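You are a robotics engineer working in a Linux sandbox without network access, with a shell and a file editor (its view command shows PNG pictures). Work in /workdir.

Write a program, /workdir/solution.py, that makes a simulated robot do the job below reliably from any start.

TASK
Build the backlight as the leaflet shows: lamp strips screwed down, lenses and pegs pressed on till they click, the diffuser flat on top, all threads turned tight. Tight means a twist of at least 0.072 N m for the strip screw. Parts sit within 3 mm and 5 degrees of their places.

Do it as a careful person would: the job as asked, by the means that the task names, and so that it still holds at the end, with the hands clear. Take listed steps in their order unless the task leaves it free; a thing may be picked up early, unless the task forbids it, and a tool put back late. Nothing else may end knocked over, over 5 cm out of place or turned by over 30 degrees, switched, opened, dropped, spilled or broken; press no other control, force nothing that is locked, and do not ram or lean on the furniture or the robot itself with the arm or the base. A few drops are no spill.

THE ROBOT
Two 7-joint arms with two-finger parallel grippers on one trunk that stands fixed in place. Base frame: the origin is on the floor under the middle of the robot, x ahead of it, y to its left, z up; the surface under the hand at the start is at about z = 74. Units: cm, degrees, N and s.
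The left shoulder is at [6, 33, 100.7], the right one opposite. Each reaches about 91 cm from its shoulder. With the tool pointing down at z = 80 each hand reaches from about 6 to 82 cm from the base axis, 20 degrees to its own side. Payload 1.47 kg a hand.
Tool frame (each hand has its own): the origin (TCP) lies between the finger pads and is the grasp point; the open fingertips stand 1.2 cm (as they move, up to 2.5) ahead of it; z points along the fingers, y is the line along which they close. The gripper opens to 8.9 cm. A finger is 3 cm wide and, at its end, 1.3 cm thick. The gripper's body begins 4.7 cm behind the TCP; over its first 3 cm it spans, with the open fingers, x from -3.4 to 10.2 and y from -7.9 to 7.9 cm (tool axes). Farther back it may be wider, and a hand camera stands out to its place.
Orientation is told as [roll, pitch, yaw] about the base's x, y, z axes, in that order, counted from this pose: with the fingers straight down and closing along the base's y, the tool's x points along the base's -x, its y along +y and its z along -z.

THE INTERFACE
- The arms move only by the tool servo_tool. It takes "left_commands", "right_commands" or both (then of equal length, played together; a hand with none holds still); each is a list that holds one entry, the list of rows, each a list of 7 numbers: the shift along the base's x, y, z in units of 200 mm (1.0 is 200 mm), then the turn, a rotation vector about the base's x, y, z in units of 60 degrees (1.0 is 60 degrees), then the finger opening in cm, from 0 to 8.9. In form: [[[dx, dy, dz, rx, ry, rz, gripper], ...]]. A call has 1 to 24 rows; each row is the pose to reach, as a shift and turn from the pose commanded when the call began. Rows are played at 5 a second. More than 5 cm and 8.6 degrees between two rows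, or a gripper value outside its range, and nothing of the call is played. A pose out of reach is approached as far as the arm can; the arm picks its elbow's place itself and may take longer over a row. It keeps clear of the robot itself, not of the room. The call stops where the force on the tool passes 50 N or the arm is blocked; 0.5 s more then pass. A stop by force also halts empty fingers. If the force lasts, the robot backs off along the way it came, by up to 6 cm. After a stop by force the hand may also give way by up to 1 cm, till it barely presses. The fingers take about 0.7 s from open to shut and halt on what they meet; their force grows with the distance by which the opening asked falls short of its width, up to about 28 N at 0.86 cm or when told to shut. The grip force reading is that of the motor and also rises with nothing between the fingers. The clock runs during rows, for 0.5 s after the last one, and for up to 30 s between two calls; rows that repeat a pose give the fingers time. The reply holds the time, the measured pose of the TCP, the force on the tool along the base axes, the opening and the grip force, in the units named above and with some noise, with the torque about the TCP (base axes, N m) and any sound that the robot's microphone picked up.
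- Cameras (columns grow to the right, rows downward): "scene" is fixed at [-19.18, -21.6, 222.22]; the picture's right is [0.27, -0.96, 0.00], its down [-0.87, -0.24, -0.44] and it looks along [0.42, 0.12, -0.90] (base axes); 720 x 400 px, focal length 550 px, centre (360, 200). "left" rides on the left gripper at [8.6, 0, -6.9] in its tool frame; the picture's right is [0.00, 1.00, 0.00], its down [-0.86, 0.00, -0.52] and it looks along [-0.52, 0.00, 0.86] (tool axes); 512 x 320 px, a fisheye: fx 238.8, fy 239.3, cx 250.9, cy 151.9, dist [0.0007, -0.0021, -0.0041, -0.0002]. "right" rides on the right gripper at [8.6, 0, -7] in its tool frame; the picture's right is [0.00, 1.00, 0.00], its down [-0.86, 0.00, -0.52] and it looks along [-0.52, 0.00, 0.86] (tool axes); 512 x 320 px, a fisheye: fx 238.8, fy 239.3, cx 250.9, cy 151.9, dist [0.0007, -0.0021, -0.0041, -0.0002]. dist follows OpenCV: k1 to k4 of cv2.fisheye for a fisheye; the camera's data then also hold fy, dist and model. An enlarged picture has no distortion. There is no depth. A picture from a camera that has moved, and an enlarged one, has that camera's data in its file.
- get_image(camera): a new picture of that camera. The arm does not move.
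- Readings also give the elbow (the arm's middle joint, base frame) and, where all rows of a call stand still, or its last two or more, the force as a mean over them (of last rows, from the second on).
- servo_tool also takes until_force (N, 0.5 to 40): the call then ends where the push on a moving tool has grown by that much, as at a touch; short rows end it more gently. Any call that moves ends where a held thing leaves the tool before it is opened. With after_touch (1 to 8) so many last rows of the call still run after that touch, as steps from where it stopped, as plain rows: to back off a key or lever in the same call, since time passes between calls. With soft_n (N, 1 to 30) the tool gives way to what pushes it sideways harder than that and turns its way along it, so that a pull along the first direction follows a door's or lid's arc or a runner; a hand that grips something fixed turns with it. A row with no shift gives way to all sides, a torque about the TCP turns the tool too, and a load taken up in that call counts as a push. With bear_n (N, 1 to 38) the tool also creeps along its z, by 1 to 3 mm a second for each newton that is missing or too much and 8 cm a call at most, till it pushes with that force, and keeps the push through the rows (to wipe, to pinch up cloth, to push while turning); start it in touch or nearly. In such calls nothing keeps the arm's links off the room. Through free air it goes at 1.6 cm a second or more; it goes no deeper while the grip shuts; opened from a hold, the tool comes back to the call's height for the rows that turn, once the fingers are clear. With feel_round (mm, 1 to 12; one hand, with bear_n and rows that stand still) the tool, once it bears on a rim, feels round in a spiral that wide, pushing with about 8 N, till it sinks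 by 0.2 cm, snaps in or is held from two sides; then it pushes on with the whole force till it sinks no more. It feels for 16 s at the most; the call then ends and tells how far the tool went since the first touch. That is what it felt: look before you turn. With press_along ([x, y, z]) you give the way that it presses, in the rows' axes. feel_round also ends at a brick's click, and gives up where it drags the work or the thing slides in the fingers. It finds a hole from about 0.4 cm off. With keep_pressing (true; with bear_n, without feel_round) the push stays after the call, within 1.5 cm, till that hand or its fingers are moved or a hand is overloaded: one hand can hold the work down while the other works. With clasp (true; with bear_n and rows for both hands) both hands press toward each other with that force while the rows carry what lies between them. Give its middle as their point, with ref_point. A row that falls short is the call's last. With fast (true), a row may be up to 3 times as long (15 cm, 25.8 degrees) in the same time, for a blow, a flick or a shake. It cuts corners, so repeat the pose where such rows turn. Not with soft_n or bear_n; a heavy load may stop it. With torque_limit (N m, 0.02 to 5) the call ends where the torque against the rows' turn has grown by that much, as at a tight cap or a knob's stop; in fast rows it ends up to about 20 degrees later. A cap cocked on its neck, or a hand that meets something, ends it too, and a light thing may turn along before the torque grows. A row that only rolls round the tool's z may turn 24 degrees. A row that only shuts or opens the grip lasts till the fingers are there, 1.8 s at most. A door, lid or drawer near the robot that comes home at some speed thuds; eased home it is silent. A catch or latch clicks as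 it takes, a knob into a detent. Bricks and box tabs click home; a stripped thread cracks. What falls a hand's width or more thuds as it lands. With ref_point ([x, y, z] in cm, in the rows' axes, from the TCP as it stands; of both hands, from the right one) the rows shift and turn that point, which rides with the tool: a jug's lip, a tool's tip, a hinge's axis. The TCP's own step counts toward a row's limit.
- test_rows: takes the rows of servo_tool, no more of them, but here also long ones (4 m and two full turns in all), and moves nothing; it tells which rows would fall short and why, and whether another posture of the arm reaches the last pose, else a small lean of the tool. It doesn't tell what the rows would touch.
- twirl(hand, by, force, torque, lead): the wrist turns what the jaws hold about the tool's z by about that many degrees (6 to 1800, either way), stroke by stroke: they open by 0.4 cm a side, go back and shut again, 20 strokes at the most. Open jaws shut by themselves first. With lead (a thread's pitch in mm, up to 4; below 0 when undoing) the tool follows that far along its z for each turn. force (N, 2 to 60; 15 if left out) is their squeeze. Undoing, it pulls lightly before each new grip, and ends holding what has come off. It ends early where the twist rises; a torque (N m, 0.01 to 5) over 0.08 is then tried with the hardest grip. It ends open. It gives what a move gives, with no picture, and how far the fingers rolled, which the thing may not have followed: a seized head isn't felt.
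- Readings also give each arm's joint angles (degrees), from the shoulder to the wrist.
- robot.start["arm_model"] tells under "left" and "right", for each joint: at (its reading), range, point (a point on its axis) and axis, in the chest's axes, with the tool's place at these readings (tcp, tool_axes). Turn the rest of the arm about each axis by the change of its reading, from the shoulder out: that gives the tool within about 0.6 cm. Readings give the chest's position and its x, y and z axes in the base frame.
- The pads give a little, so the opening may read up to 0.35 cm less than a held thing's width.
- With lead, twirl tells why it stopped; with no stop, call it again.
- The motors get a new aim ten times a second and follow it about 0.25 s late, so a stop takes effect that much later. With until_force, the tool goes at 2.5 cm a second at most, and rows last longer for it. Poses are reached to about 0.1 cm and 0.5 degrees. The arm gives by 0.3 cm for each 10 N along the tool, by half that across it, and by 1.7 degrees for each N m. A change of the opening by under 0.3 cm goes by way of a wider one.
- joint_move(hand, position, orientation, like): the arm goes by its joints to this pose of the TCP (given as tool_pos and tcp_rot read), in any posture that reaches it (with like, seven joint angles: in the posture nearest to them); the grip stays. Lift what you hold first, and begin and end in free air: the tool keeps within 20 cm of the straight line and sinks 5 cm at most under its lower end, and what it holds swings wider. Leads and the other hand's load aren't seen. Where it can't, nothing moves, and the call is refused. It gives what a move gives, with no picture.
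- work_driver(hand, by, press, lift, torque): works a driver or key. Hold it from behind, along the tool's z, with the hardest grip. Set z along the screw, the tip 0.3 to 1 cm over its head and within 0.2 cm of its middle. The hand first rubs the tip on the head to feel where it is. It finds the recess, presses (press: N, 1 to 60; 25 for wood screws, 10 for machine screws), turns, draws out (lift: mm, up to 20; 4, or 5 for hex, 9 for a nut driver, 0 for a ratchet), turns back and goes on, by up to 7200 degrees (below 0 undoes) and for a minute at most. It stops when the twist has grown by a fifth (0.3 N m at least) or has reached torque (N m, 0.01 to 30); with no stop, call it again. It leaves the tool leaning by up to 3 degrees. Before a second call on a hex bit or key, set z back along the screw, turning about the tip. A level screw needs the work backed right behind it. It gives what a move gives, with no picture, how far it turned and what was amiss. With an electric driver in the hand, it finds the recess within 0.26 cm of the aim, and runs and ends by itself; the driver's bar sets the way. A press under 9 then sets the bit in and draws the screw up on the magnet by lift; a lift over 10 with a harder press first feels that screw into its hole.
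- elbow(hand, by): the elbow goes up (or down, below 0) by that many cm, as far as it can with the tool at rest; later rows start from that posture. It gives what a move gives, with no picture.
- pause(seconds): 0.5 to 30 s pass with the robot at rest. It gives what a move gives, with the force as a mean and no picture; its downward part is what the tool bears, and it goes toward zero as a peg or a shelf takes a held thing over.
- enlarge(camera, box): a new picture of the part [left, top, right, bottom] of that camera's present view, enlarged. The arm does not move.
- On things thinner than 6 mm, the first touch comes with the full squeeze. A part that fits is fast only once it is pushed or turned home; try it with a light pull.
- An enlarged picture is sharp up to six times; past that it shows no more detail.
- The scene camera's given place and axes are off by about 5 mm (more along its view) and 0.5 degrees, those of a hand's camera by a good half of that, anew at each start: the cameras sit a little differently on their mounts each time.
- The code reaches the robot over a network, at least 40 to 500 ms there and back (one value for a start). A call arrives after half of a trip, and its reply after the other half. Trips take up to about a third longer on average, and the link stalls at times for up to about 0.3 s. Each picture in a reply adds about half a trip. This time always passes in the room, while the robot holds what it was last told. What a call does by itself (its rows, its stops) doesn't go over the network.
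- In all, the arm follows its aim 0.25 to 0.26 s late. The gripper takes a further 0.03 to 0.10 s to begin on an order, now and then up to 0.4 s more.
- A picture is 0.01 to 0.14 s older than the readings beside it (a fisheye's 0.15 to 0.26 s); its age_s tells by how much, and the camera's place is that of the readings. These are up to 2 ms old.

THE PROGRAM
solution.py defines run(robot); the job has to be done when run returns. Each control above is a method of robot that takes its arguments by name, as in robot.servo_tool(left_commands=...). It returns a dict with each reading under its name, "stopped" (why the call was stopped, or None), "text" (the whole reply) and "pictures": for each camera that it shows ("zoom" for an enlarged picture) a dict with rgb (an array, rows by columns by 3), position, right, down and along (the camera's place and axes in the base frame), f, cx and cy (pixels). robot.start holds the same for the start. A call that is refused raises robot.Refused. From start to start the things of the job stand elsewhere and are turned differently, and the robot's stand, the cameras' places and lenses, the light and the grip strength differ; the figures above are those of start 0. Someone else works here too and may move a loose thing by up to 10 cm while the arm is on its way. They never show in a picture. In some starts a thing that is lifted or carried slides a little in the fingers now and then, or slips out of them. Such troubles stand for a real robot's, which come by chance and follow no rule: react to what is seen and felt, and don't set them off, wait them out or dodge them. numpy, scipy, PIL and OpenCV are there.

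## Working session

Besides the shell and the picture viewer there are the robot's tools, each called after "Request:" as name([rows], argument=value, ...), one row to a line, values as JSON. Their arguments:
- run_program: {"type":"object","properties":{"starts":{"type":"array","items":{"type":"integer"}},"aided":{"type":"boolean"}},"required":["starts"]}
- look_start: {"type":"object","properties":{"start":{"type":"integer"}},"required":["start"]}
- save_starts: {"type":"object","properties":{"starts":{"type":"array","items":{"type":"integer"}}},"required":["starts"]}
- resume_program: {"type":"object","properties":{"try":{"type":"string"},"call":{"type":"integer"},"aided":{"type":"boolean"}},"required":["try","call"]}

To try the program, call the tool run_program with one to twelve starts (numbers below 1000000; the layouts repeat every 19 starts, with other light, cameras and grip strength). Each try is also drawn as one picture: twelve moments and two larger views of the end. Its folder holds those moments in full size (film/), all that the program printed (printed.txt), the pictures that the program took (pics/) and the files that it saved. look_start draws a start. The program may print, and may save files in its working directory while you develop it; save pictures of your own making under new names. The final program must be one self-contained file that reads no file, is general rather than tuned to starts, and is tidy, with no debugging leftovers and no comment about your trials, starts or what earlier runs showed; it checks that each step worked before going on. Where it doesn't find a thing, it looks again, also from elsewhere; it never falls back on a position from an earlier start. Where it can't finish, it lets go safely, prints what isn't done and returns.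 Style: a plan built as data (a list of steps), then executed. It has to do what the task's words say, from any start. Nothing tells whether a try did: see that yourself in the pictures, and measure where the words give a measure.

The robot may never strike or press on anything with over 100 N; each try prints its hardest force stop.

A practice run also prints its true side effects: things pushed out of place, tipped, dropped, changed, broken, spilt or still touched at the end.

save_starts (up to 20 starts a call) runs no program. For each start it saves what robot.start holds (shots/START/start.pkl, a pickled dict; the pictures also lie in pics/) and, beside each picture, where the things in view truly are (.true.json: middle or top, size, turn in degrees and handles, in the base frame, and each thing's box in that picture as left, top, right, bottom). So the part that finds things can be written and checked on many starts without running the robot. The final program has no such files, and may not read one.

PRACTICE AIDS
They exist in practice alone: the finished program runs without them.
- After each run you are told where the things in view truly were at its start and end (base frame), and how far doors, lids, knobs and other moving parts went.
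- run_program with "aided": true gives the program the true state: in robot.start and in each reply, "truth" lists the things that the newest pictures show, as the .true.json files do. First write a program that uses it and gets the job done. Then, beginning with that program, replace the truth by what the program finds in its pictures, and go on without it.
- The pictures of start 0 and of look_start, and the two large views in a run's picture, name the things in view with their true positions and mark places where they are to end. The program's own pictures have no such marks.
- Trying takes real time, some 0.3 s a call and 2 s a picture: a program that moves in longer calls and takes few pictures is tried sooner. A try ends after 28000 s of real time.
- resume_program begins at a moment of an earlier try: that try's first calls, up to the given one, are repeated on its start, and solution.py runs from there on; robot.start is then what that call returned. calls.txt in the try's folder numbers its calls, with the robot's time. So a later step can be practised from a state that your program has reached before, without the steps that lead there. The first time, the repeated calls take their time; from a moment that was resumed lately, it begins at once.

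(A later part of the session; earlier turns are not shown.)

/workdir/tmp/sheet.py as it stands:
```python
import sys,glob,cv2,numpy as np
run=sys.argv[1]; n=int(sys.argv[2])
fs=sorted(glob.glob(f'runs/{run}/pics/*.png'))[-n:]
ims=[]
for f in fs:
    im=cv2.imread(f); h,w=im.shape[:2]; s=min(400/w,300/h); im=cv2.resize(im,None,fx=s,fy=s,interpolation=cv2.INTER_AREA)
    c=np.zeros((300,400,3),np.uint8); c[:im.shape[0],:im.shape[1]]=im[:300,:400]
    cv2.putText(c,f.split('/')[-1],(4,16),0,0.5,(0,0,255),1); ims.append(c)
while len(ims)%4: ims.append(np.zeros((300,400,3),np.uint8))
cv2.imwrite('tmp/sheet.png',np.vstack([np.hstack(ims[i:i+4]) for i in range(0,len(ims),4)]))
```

View /workdir/tmp/sheet.png

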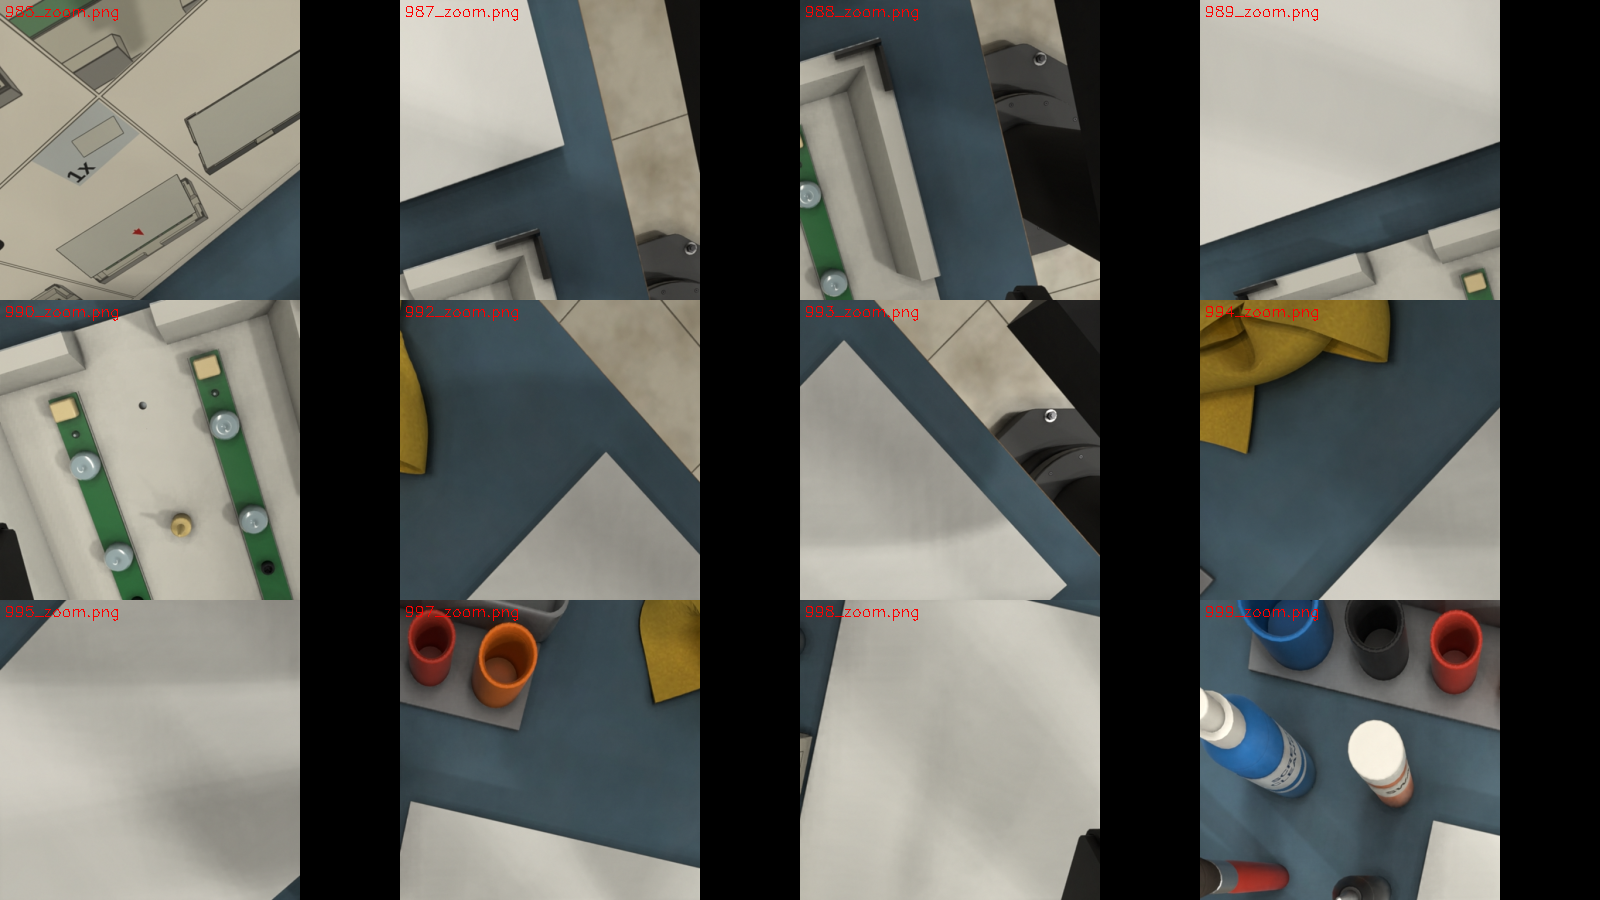

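```bash
cd /workdir; sed -i "s|sorted(glob.glob(f'runs/{run}/pics/\*.png'))|sorted(glob.glob(f'runs/{run}/pics/*.png'),key=lambda f:int(f.split('/')[-1].split('_')[0]))|" tmp/sheet.py; python3 tmp/sheet.py 048_start155 20
```

```text
(no output)
```

View /workdir/tmp/sheet.png

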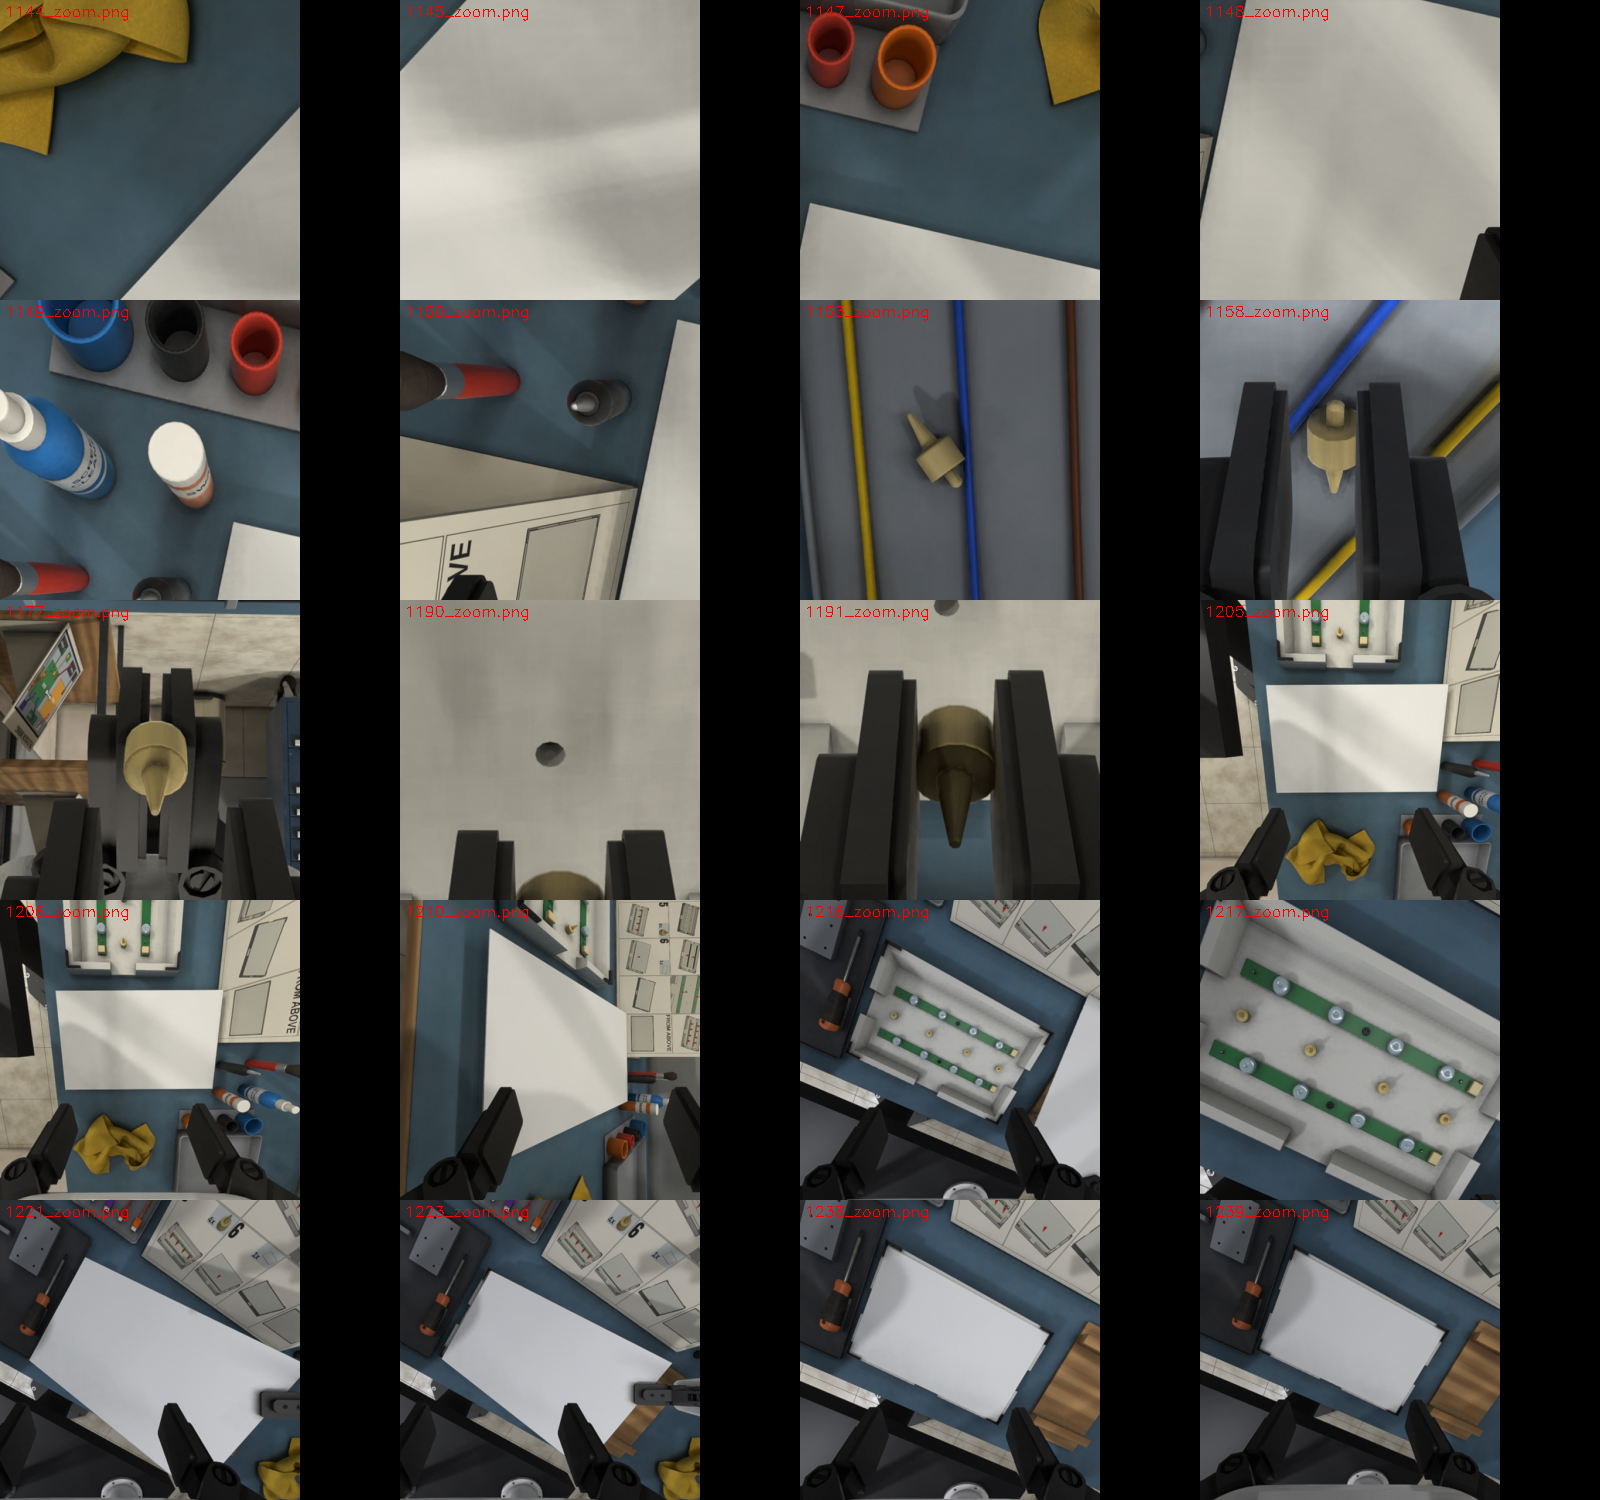

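```bash
cd /workdir; cat > tmp/before.py <<'E'
import sys,glob,cv2,numpy as np
ims=[]
for run in sorted(glob.glob(f'runs/{sys.argv[1]}_start*')):
    fs=sorted(glob.glob(f'{run}/pics/*.png'),key=lambda f:int(f.split('/')[-1].split('_')[0]))
    def green(f):
        im=cv2.imread(f).astype(float); b,g,r=im.transpose(2,0,1)
        return ((g>1.3*r)&(g>1.15*b)&(g>25)).mean()
    f=next(f for f in fs[::-1] if green(f)>0.025)
    im=cv2.imread(f); h,w=im.shape[:2]; s=min(500/w,500/h); im=cv2.resize(im,None,fx=s,fy=s,interpolation=cv2.INTER_AREA)
    c=np.zeros((500,500,3),np.uint8); c[:im.shape[0],:im.shape[1]]=im[:500,:500]
    cv2.putText(c,run.split('/')[-1]+' '+f.split('/')[-1]+f' ({len(fs)-fs.index(f)} from end)',(4,16),0,0.55,(0,0,255),2); ims.append(c)
while len(ims)%4: ims.append(np.zeros((500,500,3),np.uint8))
cv2.imwrite('tmp/sheet.png',np.vstack([np.hstack(ims[i:i+4]) for i in range(0,len(ims),4)]))
E
python3 tmp/before.py 048
```

```text
(no output)
```

View /workdir/tmp/sheet.png

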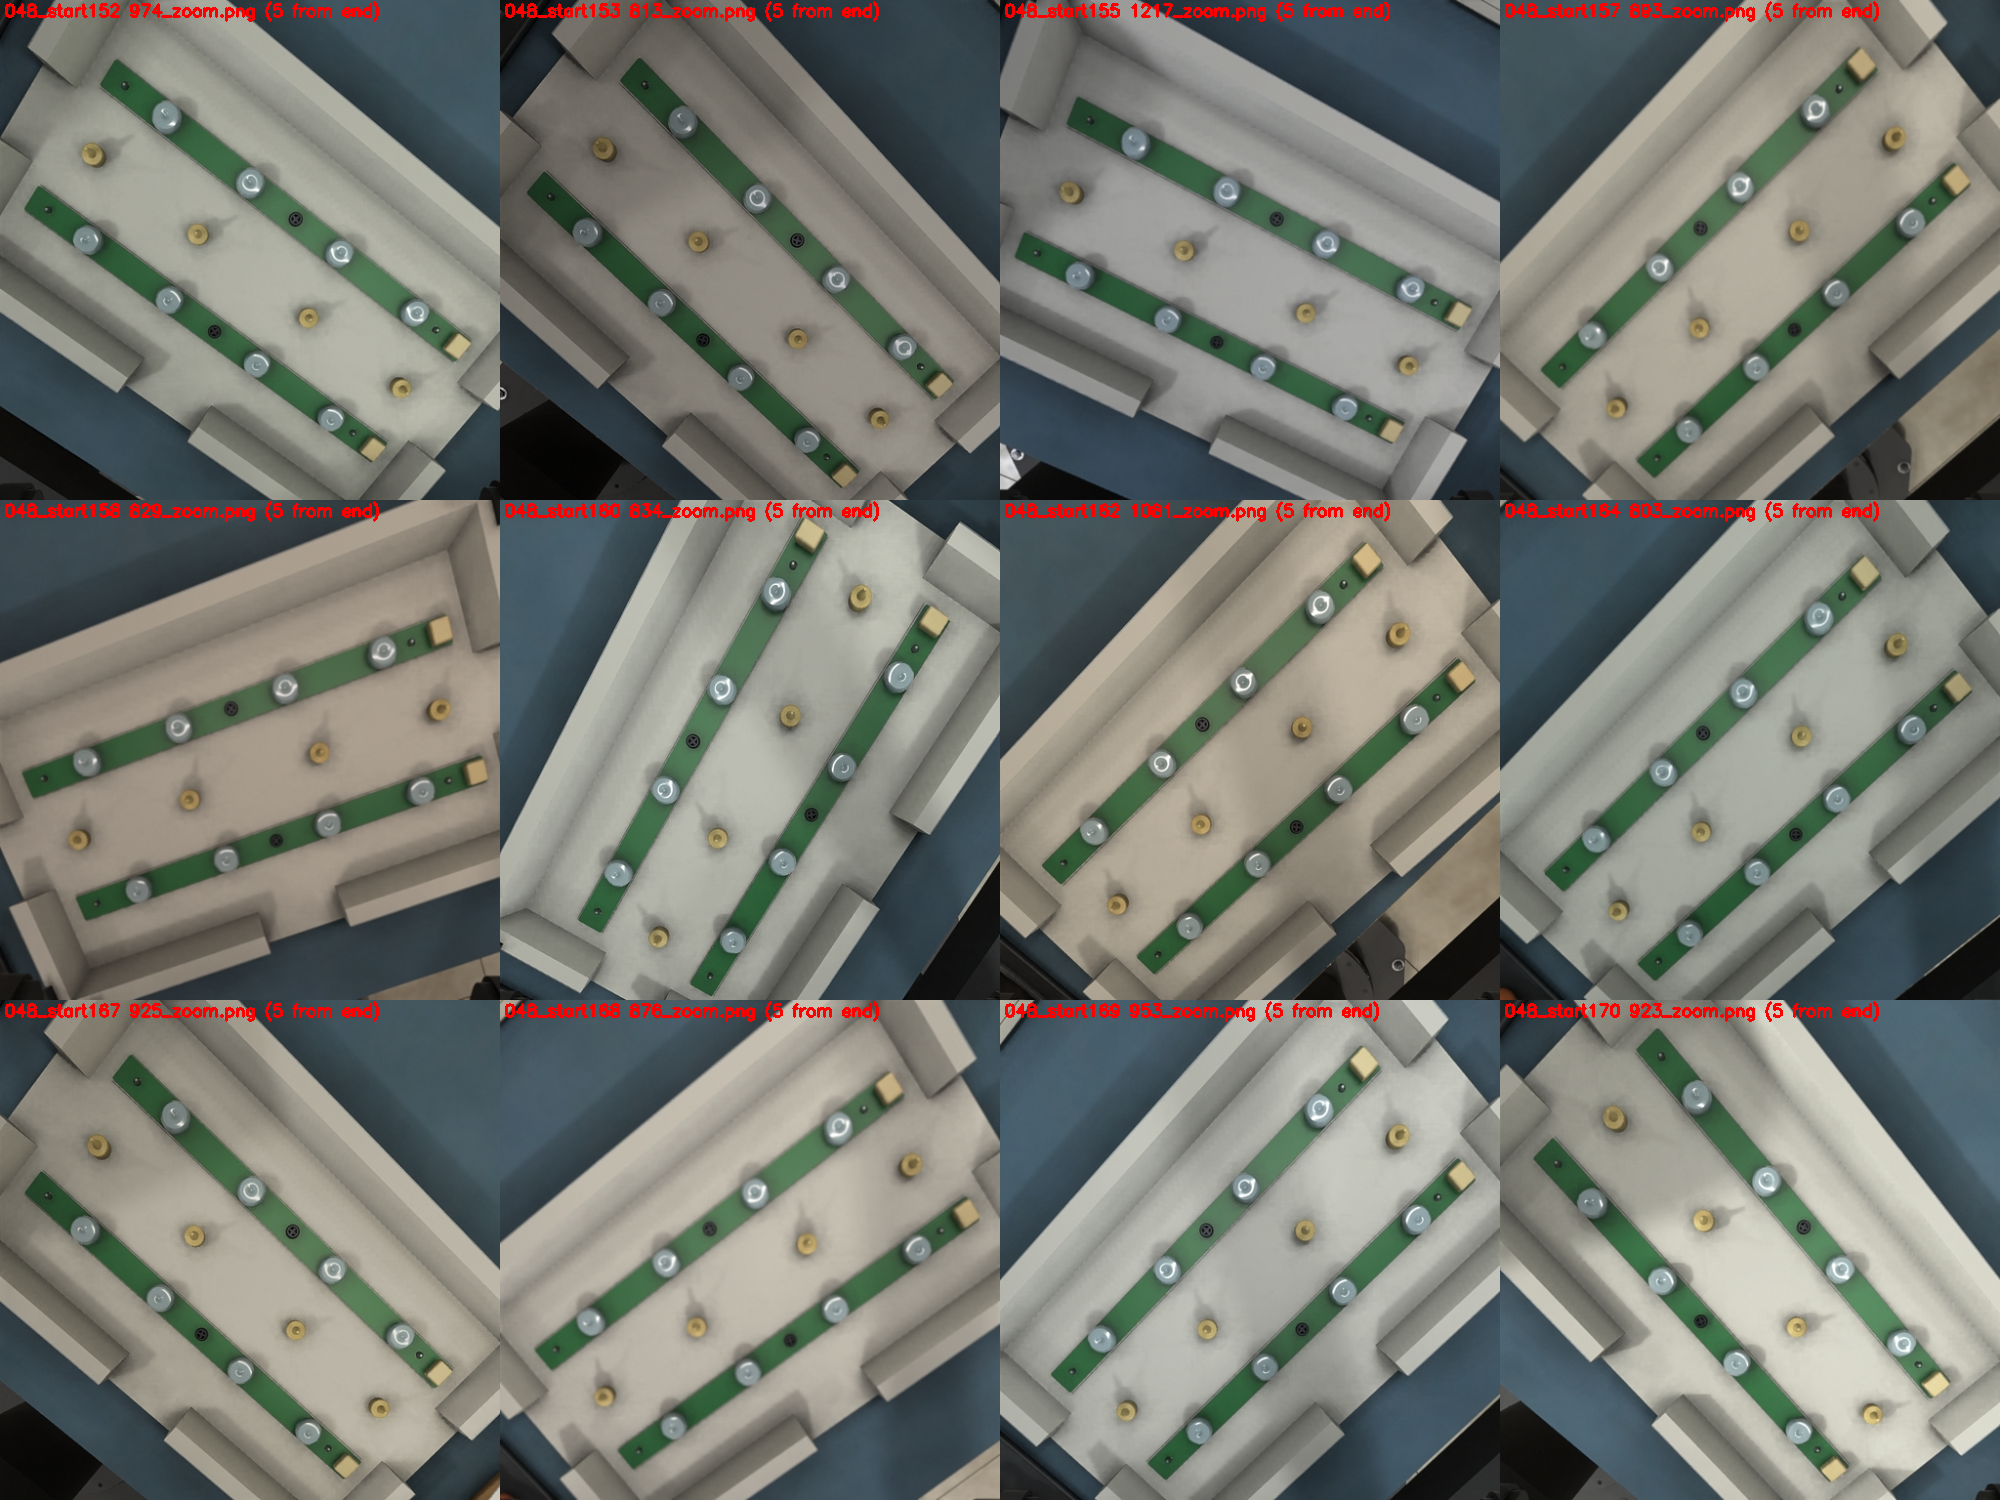

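Request:
run_program(starts=[154,156,159,161,163,165,166,300013,300015,300020,300026,300027], aided=false)

```text
start 154: the program ran to its end; ended at 1806 s after 970 calls; force stops 0; side effects: none; picture: runs/049_start154/film.png
truly, at the start (base frame, cm): backlight pan middle [39.0, -15.4, 76.0], turned -95.0 degrees; diffuser plate middle [40.8, -48.0, 77.1], turned -180.0 degrees; lamp strip middle [39.8, 25.7, 76.1], turned 0.0 degrees; lamp strip middle [39.8, 22.3, 76.1], turned 0.0 degrees; lamp lens middle [34.6, 29.5, 74.4], turned 29.0 degrees; lamp lens middle [21.9, 2.2, 74.4], turned 93.0 degrees; lamp lens middle [56.7, 10.0, 74.4], turned 69.0 degrees; lamp lens middle [54.8, -6.3, 74.4], turned 103.0 degrees; lamp lens middle [23.2, -1.8, 74.4], turned -164.0 degrees; lamp lens middle [47.5, 31.0, 74.4], turned -47.0 degrees; lamp lens middle [48.0, 19.9, 74.8], turned -157.0 degrees; lamp lens middle [55.4, -19.2, 74.4], turned 132.0 degrees; support peg middle [57.5, 23.9, 75.4], turned -76.0 degrees; support peg middle [22.2, 21.9, 75.4], turned -60.0 degrees; support peg middle [57.8, 1.3, 75.4], turned -151.0 degrees; support peg middle [57.8, 14.6, 74.6], turned 64.0 degrees
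truly, at the end (base frame, cm): backlight pan middle [39.0, -15.1, 76.0], turned -98.0 degrees; diffuser plate middle [39.1, -15.1, 77.3], turned -98.0 degrees; lamp strip middle [34.6, -14.5, 75.4], turned -98.0 degrees; lamp strip middle [43.5, -15.7, 75.4], turned -98.0 degrees; lamp lens middle [35.9, -4.6, 75.6], turned 21.0 degrees; lamp lens middle [43.0, -19.3, 75.6], turned 165.0 degrees; lamp lens middle [35.1, -10.9, 75.6], turned -30.0 degrees; lamp lens middle [42.1, -25.6, 75.6], turned 156.0 degrees; lamp lens middle [34.1, -18.0, 75.6], turned -112.0 degrees; lamp lens middle [44.9, -5.8, 75.6], turned 144.0 degrees; lamp lens middle [44.0, -12.1, 75.6], turned -163.0 degrees; lamp lens middle [33.2, -24.4, 75.6], turned 64.0 degrees; support peg middle [40.8, -2.7, 75.7], turned -174.0 degrees; support peg middle [39.7, -10.7, 75.7], turned -91.0 degrees; support peg middle [38.4, -19.6, 75.7], turned -70.0 degrees; support peg middle [37.3, -27.5, 75.7], turned -140.0 degrees

start 156: the program ran to its end; ended at 1466 s after 892 calls; force stops 0; side effects: none; picture: runs/049_start156/film.png
truly, at the start (base frame, cm): backlight pan middle [42.3, -6.0, 76.0], turned -90.0 degrees; diffuser plate middle [45.0, -39.0, 77.1], turned -180.0 degrees; lamp strip middle [44.8, 35.7, 76.1], turned 0.0 degrees; lamp strip middle [44.8, 32.3, 76.1], turned 0.0 degrees; lamp lens middle [57.6, 30.3, 74.8], turned 156.0 degrees; lamp lens middle [27.9, 3.4, 74.4], turned 29.0 degrees; lamp lens middle [43.6, 23.0, 74.8], turned 2.0 degrees; lamp lens middle [35.8, 27.7, 74.8], turned 19.0 degrees; lamp lens middle [59.5, 5.4, 74.4], turned -29.0 degrees; lamp lens middle [43.8, 27.1, 74.8], turned 162.0 degrees; lamp lens middle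 [40.3, 23.5, 74.8], turned 90.0 degrees; lamp lens middle [41.2, 40.8, 74.4], turned -108.0 degrees; support peg middle [60.0, 15.4, 76.2], turned -9.0 degrees; support peg middle [62.8, 29.3, 75.4], turned 51.0 degrees; support peg middle [30.4, 16.8, 75.8], turned 127.0 degrees; support peg middle [56.9, 9.4, 75.4], turned 90.0 degrees
truly, at the end (base frame, cm): backlight pan middle [42.5, -6.1, 76.0], turned -91.0 degrees; diffuser plate middle [42.5, -6.0, 77.3], turned -91.0 degrees; lamp strip middle [47.0, -6.2, 75.4], turned -92.0 degrees; lamp strip middle [38.0, -6.0, 75.4], turned -92.0 degrees; lamp lens middle [38.3, 4.0, 75.6], turned 154.0 degrees; lamp lens middle [37.8, -16.0, 75.6], turned 78.0 degrees; lamp lens middle [37.9, -9.6, 75.6], turned 10.0 degrees; lamp lens middle [47.1, -2.6, 75.6], turned 57.0 degrees; lamp lens middle [46.7, -16.2, 75.6], turned -60.0 degrees; lamp lens middle [38.1, -2.4, 75.6], turned 161.0 degrees; lamp lens middle [46.9, -9.8, 75.6], turned -2.0 degrees; lamp lens middle [47.3, 3.8, 75.6], turned 51.0 degrees; support peg middle [42.7, -1.6, 75.7], turned -174.0 degrees; yellow screen cloth middle [40.1, -64.9, 75.9]; diffuser rest middle [45.0, -39.0, 75.5], turned -90.0 degrees; lamp parts tray middle [44.9, 26.5, 74.8], turned -90.0 degrees

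start 159: the program ran to its end; ended at 2280 s after 699 calls; force stops 0; side effects: none; picture: runs/049_start159/film.png
truly, at the start (base frame, cm): backlight pan middle [42.1, -14.8, 76.0], turned -90.0 degrees; diffuser plate middle [42.3, -48.8, 77.1], turned 169.0 degrees; lamp strip middle [44.8, 25.7, 76.1], turned 0.0 degrees; lamp strip middle [44.8, 22.3, 76.1], turned 0.0 degrees; lamp lens middle [27.1, 24.0, 74.4], turned -79.0 degrees; lamp lens middle [60.1, -1.7, 74.4], turned -90.0 degrees; lamp lens middle [27.3, 8.0, 74.4], turned 72.0 degrees; lamp lens middle [51.2, 30.7, 74.4], turned 159.0 degrees; lamp lens middle [31.1, 10.4, 74.8], turned -92.0 degrees; lamp lens middle [33.5, 29.5, 74.4], turned 32.0 degrees; lamp lens middle [60.6, -21.7, 74.4], turned -64.0 degrees; lamp lens middle [60.9, -7.8, 74.4], turned 42.0 degrees; support peg middle [32.3, 16.6, 75.8], turned 71.0 degrees; support peg middle [27.2, -10.1, 75.4], turned -7.0 degrees; support peg middle [39.6, 17.8, 75.8], turned -112.0 degrees; support peg middle [27.1, -5.4, 75.4], turned 157.0 degrees
truly, at the end (base frame, cm): backlight pan middle [42.2, -14.5, 76.0], turned -93.0 degrees; diffuser plate middle [42.3, -48.8, 77.1], turned 169.0 degrees; lamp strip middle [46.7, -14.7, 75.4], turned -93.0 degrees; lamp strip middle [37.7, -14.3, 75.4], turned -93.0 degrees; strip screw middle [46.7, -14.8, 74.9], turned -123.0 degrees; strip screw middle [37.7, -14.3, 74.9], turned -100.0 degrees; lamp lens middle [27.1, 24.0, 74.4], turned -79.0 degrees; lamp lens middle [60.1, -1.7, 74.4], turned -90.0 degrees; lamp lens middle [27.3, 8.0, 74.4], turned 72.0 degrees; lamp lens middle [51.2, 30.7, 74.4], turned 159.0 degrees; lamp lens middle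 [31.1, 10.4, 74.8], turned -92.0 degrees; lamp lens middle [33.5, 29.5, 74.4], turned 32.0 degrees; lamp lens middle [60.6, -21.8, 74.4], turned -63.0 degrees; lamp lens middle [60.9, -7.8, 74.4], turned 42.0 degrees; support peg middle [32.3, 16.6, 75.8], turned 71.0 degrees; support peg middle [27.2, -10.1, 75.4], turned -7.0 degrees
turn a screw tight: the right hand lost what it held
turn a screw tight: the left arm fell short
turn a screw tight: the left arm fell short
turn a screw tight: the left arm fell short
turn a screw tight: the left arm fell short
turn a screw tight: the left arm fell short
turn a screw tight: the left arm fell short
turn a screw tight: the left arm fell short
turn a screw tight: the left arm fell short
turn a screw tight: the left arm fell short
Not done: turn a screw tight
Not done: turn a screw tight
Not done: put the screwdriver back
Not done: press a lens on
Not done: press a lens on
Not done: press a lens on
Not done: press a lens on
Not done: press a lens on
Not done: press a lens on
Not done: press a lens on
Not done: press a lens on
Not done: press a peg in
Not done: press a peg in
Not done: press a peg in
Not done: press a peg in
Not done: lay the diffuser on top
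Not done: seat the diffuser between the guides

start 161: the program ran to its end; ended at 1464 s after 856 calls; force stops 0; side effects: none; picture: runs/049_start161/film.png
truly, at the start (base frame, cm): backlight pan middle [46.4, -15.3, 76.0], turned -90.0 degrees; diffuser plate middle [46.9, -48.9, 77.1], turned 177.0 degrees; lamp strip middle [49.8, 25.7, 76.1], turned 0.0 degrees; lamp strip middle [49.8, 22.3, 76.1], turned 0.0 degrees; lamp lens middle [37.1, 11.0, 74.8], turned 107.0 degrees; lamp lens middle [62.7, -14.7, 74.4], turned -155.0 degrees; lamp lens middle [48.9, 19.9, 74.8], turned 110.0 degrees; lamp lens middle [39.9, 30.1, 74.4], turned 3.0 degrees; lamp lens middle [32.4, 0.0, 74.4], turned -23.0 degrees; lamp lens middle [32.2, 13.0, 74.4], turned -35.0 degrees; lamp lens middle [37.4, 20.1, 74.8], turned -18.0 degrees; lamp lens middle [50.1, 29.6, 74.4], turned 140.0 degrees; support peg middle [63.0, 6.9, 75.8], turned -18.0 degrees; support peg middle [58.4, 29.5, 75.4], turned 34.0 degrees; support peg middle [65.7, 5.7, 76.2], turned 89.0 degrees; support peg middle [61.1, -8.6, 75.4], turned 102.0 degrees
truly, at the end (base frame, cm): backlight pan middle [45.9, -15.7, 76.0], turned -93.0 degrees; diffuser plate middle [45.8, -15.6, 77.3], turned -93.0 degrees; lamp strip middle [50.4, -15.9, 75.4], turned -93.0 degrees; lamp strip middle [41.4, -15.5, 75.4], turned -93.0 degrees; lamp lens middle [41.2, -19.1, 75.6], turned 33.0 degrees; lamp lens middle [40.9, -25.5, 75.6], turned -148.0 degrees; lamp lens middle [41.6, -11.9, 75.6], turned 106.0 degrees; lamp lens middle [50.9, -6.0, 75.6], turned -168.0 degrees; lamp lens middle [49.9, -25.9, 75.6], turned -96.0 degrees; lamp lens middle [50.2, -19.5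, 75.6], turned -128.0 degrees; lamp lens middle [50.6, -12.3, 75.6], turned 18.0 degrees; lamp lens middle [41.9, -5.5, 75.6], turned 137.0 degrees; support peg middle [45.3, -28.2, 75.7], turned -131.0 degrees; diffuser rest middle [46.9, -48.9, 75.5], turned -93.0 degrees; yellow screen cloth middle [45.1, -74.9, 75.9]

start 163: the program ran to its end; ended at 1835 s after 870 calls; force stops 0; side effects: none; picture: runs/049_start163/film.png
truly, at the start (base frame, cm): backlight pan middle [42.3, -26.0, 76.0], turned -90.0 degrees; diffuser plate middle [43.9, -58.7, 77.1], turned -175.0 degrees; lamp strip middle [44.8, 15.7, 76.1], turned 0.0 degrees; lamp strip middle [44.8, 12.3, 76.1], turned 0.0 degrees; strip screw middle [29.0, 0.2, 75.3], turned 65.0 degrees; lamp lens middle [58.9, -9.3, 74.4], turned 130.0 degrees; lamp lens middle [35.6, 20.1, 74.4], turned -150.0 degrees; lamp lens middle [62.5, 12.3, 74.4], turned 0.0 degrees; lamp lens middle [49.6, 20.4, 74.4], turned -8.0 degrees; lamp lens middle [62.0, -5.0, 74.4], turned -39.0 degrees; lamp lens middle [28.1, -13.3, 74.4], turned 103.0 degrees; lamp lens middle [31.8, 6.1, 74.8], turned -123.0 degrees; lamp lens middle [46.0, 3.5, 74.8], turned -50.0 degrees; support peg middle [28.1, -18.4, 75.4], turned 25.0 degrees; support peg middle [57.8, -1.0, 75.8], turned -50.0 degrees; support peg middle [56.4, 19.5, 75.4], turned 127.0 degrees
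truly, at the end (base frame, cm): backlight pan middle [42.1, -26.1, 76.0], turned -92.0 degrees; diffuser plate middle [42.1, -26.0, 77.3], turned -92.0 degrees; lamp strip middle [37.6, -26.0, 75.4], turned -92.0 degrees; lamp strip middle [46.6, -26.3, 75.4], turned -92.0 degrees; strip screw middle [37.6, -26.0, 74.9], turned 141.0 degrees; lamp lens middle [46.3, -36.3, 75.6], turned -42.0 degrees; lamp lens middle [38.0, -16.0, 75.6], turned -152.0 degrees; lamp lens middle [46.8, -22.7, 75.6], turned -92.0 degrees; lamp lens middle [47.0, -16.3, 75.6], turned -180.0 degrees; lamp lens middle [37.5, -29.6, 75.6], turned 49.0 degrees; lamp lens middle [37.3, -36.0, 75.6], turned -149.0 degrees; lamp lens middle [37.8, -22.4, 75.6], turned -35.0 degrees; lamp lens middle [46.5, -29.9, 75.6], turned 37.0 degrees; support peg middle [41.7, -38.6, 75.7], turned 133.0 degrees; support peg middle [42.0, -30.6, 75.7], turned 48.0 degrees; support peg middle [42.6, -13.7, 75.7], turned -55.0 degrees

start 165: the program ran to its end; ended at 1638 s after 851 calls; force stops 0; side effects: none; picture: runs/049_start165/film.png
truly, at the start (base frame, cm): backlight pan middle [42.3, -21.0, 76.0], turned -90.0 degrees; diffuser plate middle [44.3, -52.9, 77.1], turned 177.0 degrees; lamp strip middle [44.8, 20.7, 76.1], turned 0.0 degrees; lamp strip middle [44.8, 17.3, 76.1], turned 0.0 degrees; lamp lens middle [32.5, 7.8, 74.8], turned -40.0 degrees; lamp lens middle [31.3, 2.3, 74.8], turned 123.0 degrees; lamp lens middle [49.7, 25.7, 74.4], turned -73.0 degrees; lamp lens middle [43.8, 8.4, 74.8], turned -105.0 degrees; lamp lens middle [27.4, -0.6, 74.4], turned -168.0 degrees; lamp lens middle [30.7, 13.1, 74.8], turned -154.0 degrees; lamp lens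 middle [63.6, -4.8, 74.4], turned 158.0 degrees; lamp lens middle [59.8, -21.4, 74.4], turned 103.0 degrees; support peg middle [27.0, 3.9, 75.4], turned 88.0 degrees; support peg middle [43.3, 24.6, 75.4], turned 24.0 degrees; support peg middle [27.3, -17.9, 75.4], turned -24.0 degrees; support peg middle [56.4, -9.5, 75.4], turned 157.0 degrees
truly, at the end (base frame, cm): backlight pan middle [42.4, -21.1, 76.0], turned -90.0 degrees; diffuser plate middle [42.2, -21.0, 77.3], turned -90.0 degrees; lamp strip middle [46.8, -21.1, 75.4], turned -90.0 degrees; lamp strip middle [37.9, -21.0, 75.4], turned -90.0 degrees; lamp lens middle [37.9, -17.4, 75.6], turned 10.0 degrees; lamp lens middle [46.8, -24.7, 75.6], turned 123.0 degrees; lamp lens middle [46.9, -11.1, 75.6], turned 106.0 degrees; lamp lens middle [46.8, -17.5, 75.6], turned -102.0 degrees; lamp lens middle [37.9, -24.6, 75.6], turned 81.0 degrees; lamp lens middle [37.9, -11.0, 75.6], turned -64.0 degrees; lamp lens middle [46.8, -31.1, 75.6], turned -112.0 degrees; lamp lens middle [37.8, -31.0, 75.6], turned 31.0 degrees; support peg middle [42.4, -16.6, 75.7], turned 177.0 degrees; support peg middle [42.4, -8.6, 75.7], turned -155.0 degrees; support peg middle [42.3, -33.6, 75.7], turned 86.0 degrees; support peg middle [42.3, -25.6, 75.8], turned -103.0 degrees

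start 166: the program ran to its end; ended at 1518 s after 865 calls; force stops 0; side effects: none; picture: runs/049_start166/film.png
truly, at the start (base frame, cm): backlight pan middle [40.2, -22.0, 76.0], turned -86.0 degrees; diffuser plate middle [45.8, -53.0, 77.1], turned -180.0 degrees; lamp strip middle [44.8, 20.7, 76.1], turned 0.0 degrees; lamp strip middle [44.8, 17.3, 76.1], turned 0.0 degrees; strip screw middle [41.9, 26.3, 74.5], turned -164.0 degrees; lamp lens middle [45.6, 25.3, 74.4], turned -122.0 degrees; lamp lens middle [37.3, 24.6, 74.4], turned -166.0 degrees; lamp lens middle [44.9, 14.3, 74.8], turned -25.0 degrees; lamp lens middle [56.5, -3.5, 74.4], turned 122.0 degrees; lamp lens middle [32.9, 13.7, 74.8], turned -133.0 degrees; lamp lens middle [58.8, 23.7, 74.4], turned -101.0 degrees; lamp lens middle [46.3, 8.4, 74.8], turned 8.0 degrees; lamp lens middle [32.3, 1.4, 74.8], turned -101.0 degrees; support peg middle [62.4, 13.2, 74.6], turned 89.0 degrees; support peg middle [55.9, -23.9, 75.4], turned 0.0 degrees; support peg middle [59.8, -19.3, 75.4], turned 170.0 degrees
truly, at the end (base frame, cm): backlight pan middle [40.3, -22.2, 76.0], turned -88.0 degrees; diffuser plate middle [40.2, -22.1, 77.3], turned -88.0 degrees; lamp strip middle [44.7, -22.0, 75.4], turned -88.0 degrees; lamp strip middle [35.8, -22.3, 75.4], turned -88.0 degrees; lamp lens middle [44.4, -12.1, 75.6], turned 60.0 degrees; lamp lens middle [35.4, -12.3, 75.6], turned -164.0 degrees; lamp lens middle [35.6, -18.7, 75.6], turned -94.0 degrees; lamp lens middle [36.1, -32.3, 75.6], turned 64.0 degrees; lamp lens middle [44.9, -25.6, 75.6], turned -121.0 degrees; lamp lens middle [44.6, -18.4, 75.6], turned -99.0 degrees; lamp lens middle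 [35.9, -25.9, 75.6], turned -80.0 degrees; lamp lens middle [45.1, -32.0, 75.6], turned -110.0 degrees; support peg middle [40.7, -34.7, 75.7], turned 7.0 degrees; support peg middle [40.4, -26.7, 75.7], turned 3.0 degrees; support peg middle [40.1, -17.7, 75.7], turned 122.0 degrees; support peg middle [39.8, -9.7, 75.7], turned 88.0 degrees

start 300013: the program ran to its end; ended at 1586 s after 936 calls; force stops 0; side effects: none; picture: runs/049_start300013/film.png
truly, at the start (base frame, cm): backlight pan middle [42.4, -9.8, 76.0], turned -89.0 degrees; diffuser plate middle [45.8, -43.0, 77.1], turned -180.0 degrees; lamp strip middle [44.8, 30.7, 76.1], turned 0.0 degrees; lamp strip middle [44.8, 27.3, 76.1], turned 0.0 degrees; strip screw middle [44.0, 19.2, 74.9], turned 173.0 degrees; lamp lens middle [47.8, 33.9, 74.4], turned -156.0 degrees; lamp lens middle [27.8, 31.7, 74.4], turned -126.0 degrees; lamp lens middle [27.7, 13.8, 74.4], turned 124.0 degrees; lamp lens middle [32.3, 22.3, 74.8], turned 16.0 degrees; lamp lens middle [27.6, -8.5, 74.4], turned -159.0 degrees; lamp lens middle [40.7, 24.8, 74.8], turned -90.0 degrees; lamp lens middle [62.1, 18.5, 74.4], turned 152.0 degrees; lamp lens middle [31.4, 12.3, 74.8], turned 171.0 degrees; support peg middle [65.9, 22.0, 75.0], turned 143.0 degrees; support peg middle [59.7, 13.0, 75.8], turned -18.0 degrees; support peg middle [60.0, -6.7, 75.4], turned 149.0 degrees
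truly, at the end (base frame, cm): backlight pan middle [42.4, -10.1, 76.0], turned -90.0 degrees; diffuser plate middle [42.3, -10.0, 77.3], turned -90.0 degrees; lamp strip middle [46.8, -10.1, 75.4], turned -90.0 degrees; lamp strip middle [37.9, -10.1, 75.4], turned -90.0 degrees; lamp lens middle [46.9, -0.1, 75.6], turned 24.0 degrees; lamp lens middle [37.9, -0.1, 75.6], turned 144.0 degrees; lamp lens middle [37.8, -13.7, 75.6], turned -146.0 degrees; lamp lens middle [37.9, -6.5, 75.6], turned 86.0 degrees; lamp lens middle [37.8, -20.1, 75.6], turned 122.0 degrees; lamp lens middle [46.9, -6.5, 75.6], turned 59.0 degrees; lamp lens middle [46.8, -13.7, 75.6], turned 61.0 degrees; lamp lens middle [46.8, -20.1, 75.6], turned 171.0 degrees; support peg middle [42.3, -22.6, 75.7], turned 38.0 degrees; support peg middle [42.4, -5.6, 75.7], turned -149.0 degrees; support peg middle [42.4, -14.6, 75.7], turned 99.0 degrees; support peg middle [42.4, 2.5, 75.7], turned 150.0 degrees

start 300015: the program ran to its end; ended at 1485 s after 792 calls; force stops 0; side effects: none; picture: runs/049_start300015/film.png
truly, at the start (base frame, cm): backlight pan middle [39.3, -22.5, 76.0], turned -90.0 degrees; diffuser plate middle [44.5, -53.7, 77.1], turned -179.0 degrees; lamp strip middle [44.8, 20.7, 76.1], turned 0.0 degrees; lamp strip middle [44.8, 17.3, 76.1], turned 0.0 degrees; lamp lens middle [62.4, 20.0, 74.4], turned 0.0 degrees; lamp lens middle [49.9, 15.2, 74.8], turned -132.0 degrees; lamp lens middle [27.3, 8.8, 74.4], turned 93.0 degrees; lamp lens middle [41.5, 24.3, 74.4], turned -133.0 degrees; lamp lens middle [57.5, -7.3, 74.4], turned -148.0 degrees; lamp lens middle [61.8, 10.2, 74.4], turned 74.0 degrees; lamp lens middle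 [58.1, -16.3, 74.4], turned 66.0 degrees; lamp lens middle [37.8, 8.2, 74.8], turned -134.0 degrees; support peg middle [67.1, 9.1, 75.8], turned 52.0 degrees; support peg middle [35.2, 25.0, 75.4], turned 72.0 degrees; support peg middle [43.0, 11.7, 75.8], turned -133.0 degrees; support peg middle [55.3, -20.0, 75.4], turned -81.0 degrees
truly, at the end (base frame, cm): backlight pan middle [40.0, -22.8, 76.0], turned -93.0 degrees; diffuser plate middle [39.9, -22.7, 77.3], turned -93.0 degrees; lamp strip middle [44.4, -23.1, 75.4], turned -93.0 degrees; lamp strip middle [35.5, -22.5, 75.4], turned -93.0 degrees; lamp lens middle [36.1, -12.5, 75.6], turned -94.0 degrees; lamp lens middle [44.7, -19.5, 75.6], turned -139.0 degrees; lamp lens middle [44.2, -26.7, 75.6], turned 0.0 degrees; lamp lens middle [45.0, -13.1, 75.6], turned 46.0 degrees; lamp lens middle [43.8, -33.1, 75.6], turned -151.0 degrees; lamp lens middle [35.7, -18.9, 75.6], turned -19.0 degrees; lamp lens middle [34.9, -32.5, 75.6], turned 62.0 degrees; lamp lens middle [35.3, -26.1, 75.6], turned -128.0 degrees; support peg middle [40.7, -10.3, 75.7], turned 68.0 degrees; support peg middle [40.2, -18.3, 75.7], turned -127.0 degrees; support peg middle [39.2, -35.3, 75.7], turned -124.0 degrees; diffuser rest middle [44.5, -53.7, 75.5], turned -89.0 degrees

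start 300020: the program ran to its end; ended at 1952 s after 1094 calls; force stops 0; side effects: none; picture: runs/049_start300020/film.png
truly, at the start (base frame, cm): backlight pan middle [38.1, -25.2, 76.0], turned -91.0 degrees; diffuser plate middle [42.4, -58.5, 77.1], turned 175.0 degrees; lamp strip middle [44.8, 15.7, 76.1], turned 0.0 degrees; lamp strip middle [44.8, 12.3, 76.1], turned 0.0 degrees; strip screw middle [43.2, 7.1, 74.9], turned -149.0 degrees; lamp lens middle [27.4, 15.1, 74.4], turned 75.0 degrees; lamp lens middle [57.6, 19.4, 74.4], turned 42.0 degrees; lamp lens middle [34.9, 21.1, 74.4], turned -131.0 degrees; lamp lens middle [61.6, -21.9, 74.4], turned -168.0 degrees; lamp lens middle [27.8, 11.2, 74.4], turned -22.0 degrees; lamp lens middle [53.4, 21.2, 74.4], turned 98.0 degrees; lamp lens middle [44.7, 20.1, 74.4], turned 172.0 degrees; lamp lens middle [61.9, -30.8, 74.4], turned 80.0 degrees; support peg middle [54.8, -15.1, 75.4], turned 143.0 degrees; support peg middle [62.3, 0.3, 74.6], turned 89.0 degrees; support peg middle [29.9, 20.8, 75.4], turned 44.0 degrees
truly, at the end (base frame, cm): backlight pan middle [38.8, -25.0, 76.0], turned -93.0 degrees; diffuser plate middle [38.7, -24.9, 77.3], turned -93.0 degrees; lamp strip middle [43.3, -25.3, 75.4], turned -93.0 degrees; lamp strip middle [34.3, -24.8, 75.4], turned -93.0 degrees; lamp lens middle [43.1, -28.9, 75.6], turned -18.0 degrees; lamp lens middle [34.5, -21.2, 75.6], turned -16.0 degrees; lamp lens middle [43.9, -15.3, 75.6], turned 35.0 degrees; lamp lens middle [42.7, -35.3, 75.6], turned -60.0 degrees; lamp lens middle [34.1, -28.4, 75.6], turned 133.0 degrees; lamp lens middle [34.9, -14.8, 75.6], turned 95.0 degrees; lamp lens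 middle [43.5, -21.7, 75.6], turned 168.0 degrees; lamp lens middle [33.7, -34.8, 75.6], turned 138.0 degrees; support peg middle [38.6, -29.5, 75.7], turned 151.0 degrees; support peg middle [39.5, -12.6, 75.8], turned 32.0 degrees; diffuser rest middle [42.4, -58.5, 75.5], turned -95.0 degrees; yellow screen cloth middle [40.1, -84.9, 75.9]
press a lens on: it did not click
press a peg in: no loose one was found

start 300026: the program ran to its end; ended at 1373 s after 805 calls; force stops 0; side effects: none; picture: runs/049_start300026/film.png
truly, at the start (base frame, cm): backlight pan middle [44.1, -20.7, 76.0], turned -92.0 degrees; diffuser plate middle [44.9, -53.5, 77.1], turned -179.0 degrees; lamp strip middle [44.8, 20.7, 76.1], turned 0.0 degrees; lamp strip middle [44.8, 17.3, 76.1], turned 0.0 degrees; strip screw middle [48.8, 25.0, 74.5], turned 122.0 degrees; lamp lens middle [34.9, 7.8, 74.8], turned 34.0 degrees; lamp lens middle [45.5, 24.0, 74.4], turned 92.0 degrees; lamp lens middle [53.3, 23.9, 74.4], turned 62.0 degrees; lamp lens middle [34.8, 13.3, 74.8], turned -5.0 degrees; lamp lens middle [27.4, -4.9, 74.4], turned -101.0 degrees; lamp lens middle [63.2, -12.3, 74.4], turned -146.0 degrees; lamp lens middle [59.3, -13.8, 74.4], turned -81.0 degrees; lamp lens middle [32.5, 24.5, 74.4], turned 60.0 degrees; support peg middle [29.7, 13.1, 75.8], turned -10.0 degrees; support peg middle [39.0, 10.9, 75.8], turned -21.0 degrees; support peg middle [62.7, 12.1, 75.4], turned 152.0 degrees
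truly, at the end (base frame, cm): backlight pan middle [44.0, -20.6, 76.0], turned -93.0 degrees; diffuser plate middle [43.9, -20.5, 77.3], turned -93.0 degrees; lamp strip middle [48.4, -20.8, 75.4], turned -93.0 degrees; lamp strip middle [39.4, -20.3, 75.4], turned -93.0 degrees; lamp lens middle [48.2, -24.4, 75.6], turned -169.0 degrees; lamp lens middle [39.9, -10.4, 75.6], turned 90.0 degrees; lamp lens middle [48.6, -17.2, 75.6], turned 59.0 degrees; lamp lens middle [39.6, -16.7, 75.6], turned 42.0 degrees; lamp lens middle [39.3, -23.9, 75.6], turned -173.0 degrees; lamp lens middle [47.9, -30.8, 75.6], turned 130.0 degrees; lamp lens middle [39.0, -30.3, 75.6], turned -84.0 degrees; lamp lens middle [48.9, -10.8, 75.6], turned -123.0 degrees; support peg middle [44.2, -16.1, 75.7], turned -13.0 degrees; support peg middle [43.4, -33.1, 75.7], turned 106.0 degrees; support peg middle [43.7, -25.1, 75.7], turned 59.0 degrees; support peg middle [44.6, -8.1, 75.7], turned 51.0 degrees

start 300027: the program ran to its end; ended at 1666 s after 918 calls; force stops 0; side effects: none; picture: runs/049_start300027/film.png
truly, at the start (base frame, cm): backlight pan middle [37.3, -26.0, 76.0], turned -90.0 degrees; diffuser plate middle [38.5, -58.4, 77.1], turned -174.0 degrees; lamp strip middle [39.8, 15.7, 76.1], turned 0.0 degrees; lamp strip middle [39.8, 12.3, 76.1], turned 0.0 degrees; lamp lens middle [54.3, 0.2, 74.8], turned -31.0 degrees; lamp lens middle [35.4, 3.8, 74.8], turned -116.0 degrees; lamp lens middle [23.5, -23.4, 74.4], turned 1.0 degrees; lamp lens middle [51.6, -11.4, 74.4], turned -170.0 degrees; lamp lens middle [26.5, -3.0, 74.8], turned -55.0 degrees; lamp lens middle [58.7, -0.9, 74.4], turned 58.0 degrees; lamp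 lens middle [52.2, -19.3, 74.4], turned 91.0 degrees; lamp lens middle [57.1, 7.3, 74.4], turned 136.0 degrees; support peg middle [22.0, -12.8, 75.4], turned 82.0 degrees; support peg middle [22.6, -17.9, 75.4], turned 136.0 degrees; support peg middle [39.8, 21.5, 75.4], turned 139.0 degrees; support peg middle [56.4, 19.6, 75.4], turned -101.0 degrees
truly, at the end (base frame, cm): backlight pan middle [37.6, -26.0, 76.0], turned -90.0 degrees; diffuser plate middle [37.6, -25.9, 77.3], turned -90.0 degrees; lamp strip middle [33.1, -25.9, 75.4], turned -91.0 degrees; lamp strip middle [42.1, -26.0, 75.4], turned -90.0 degrees; lamp lens middle [42.1, -22.4, 75.6], turned -110.0 degrees; lamp lens middle [33.2, -15.9, 75.6], turned -86.0 degrees; lamp lens middle [33.0, -35.9, 75.6], turned -57.0 degrees; lamp lens middle [33.0, -29.5, 75.6], turned -81.0 degrees; lamp lens middle [42.1, -29.6, 75.6], turned -56.0 degrees; lamp lens middle [33.1, -22.3, 75.6], turned -33.0 degrees; lamp lens middle [42.0, -36.0, 75.6], turned -89.0 degrees; lamp lens middle [42.2, -16.0, 75.6], turned 46.0 degrees; support peg middle [37.5, -30.5, 75.7], turned 2.0 degrees; support peg middle [37.5, -38.5, 75.7], turned -134.0 degrees; support peg middle [37.7, -13.5, 75.7], turned -161.0 degrees; diffuser rest middle [38.5, -58.4, 75.5], turned -84.0 degrees
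```

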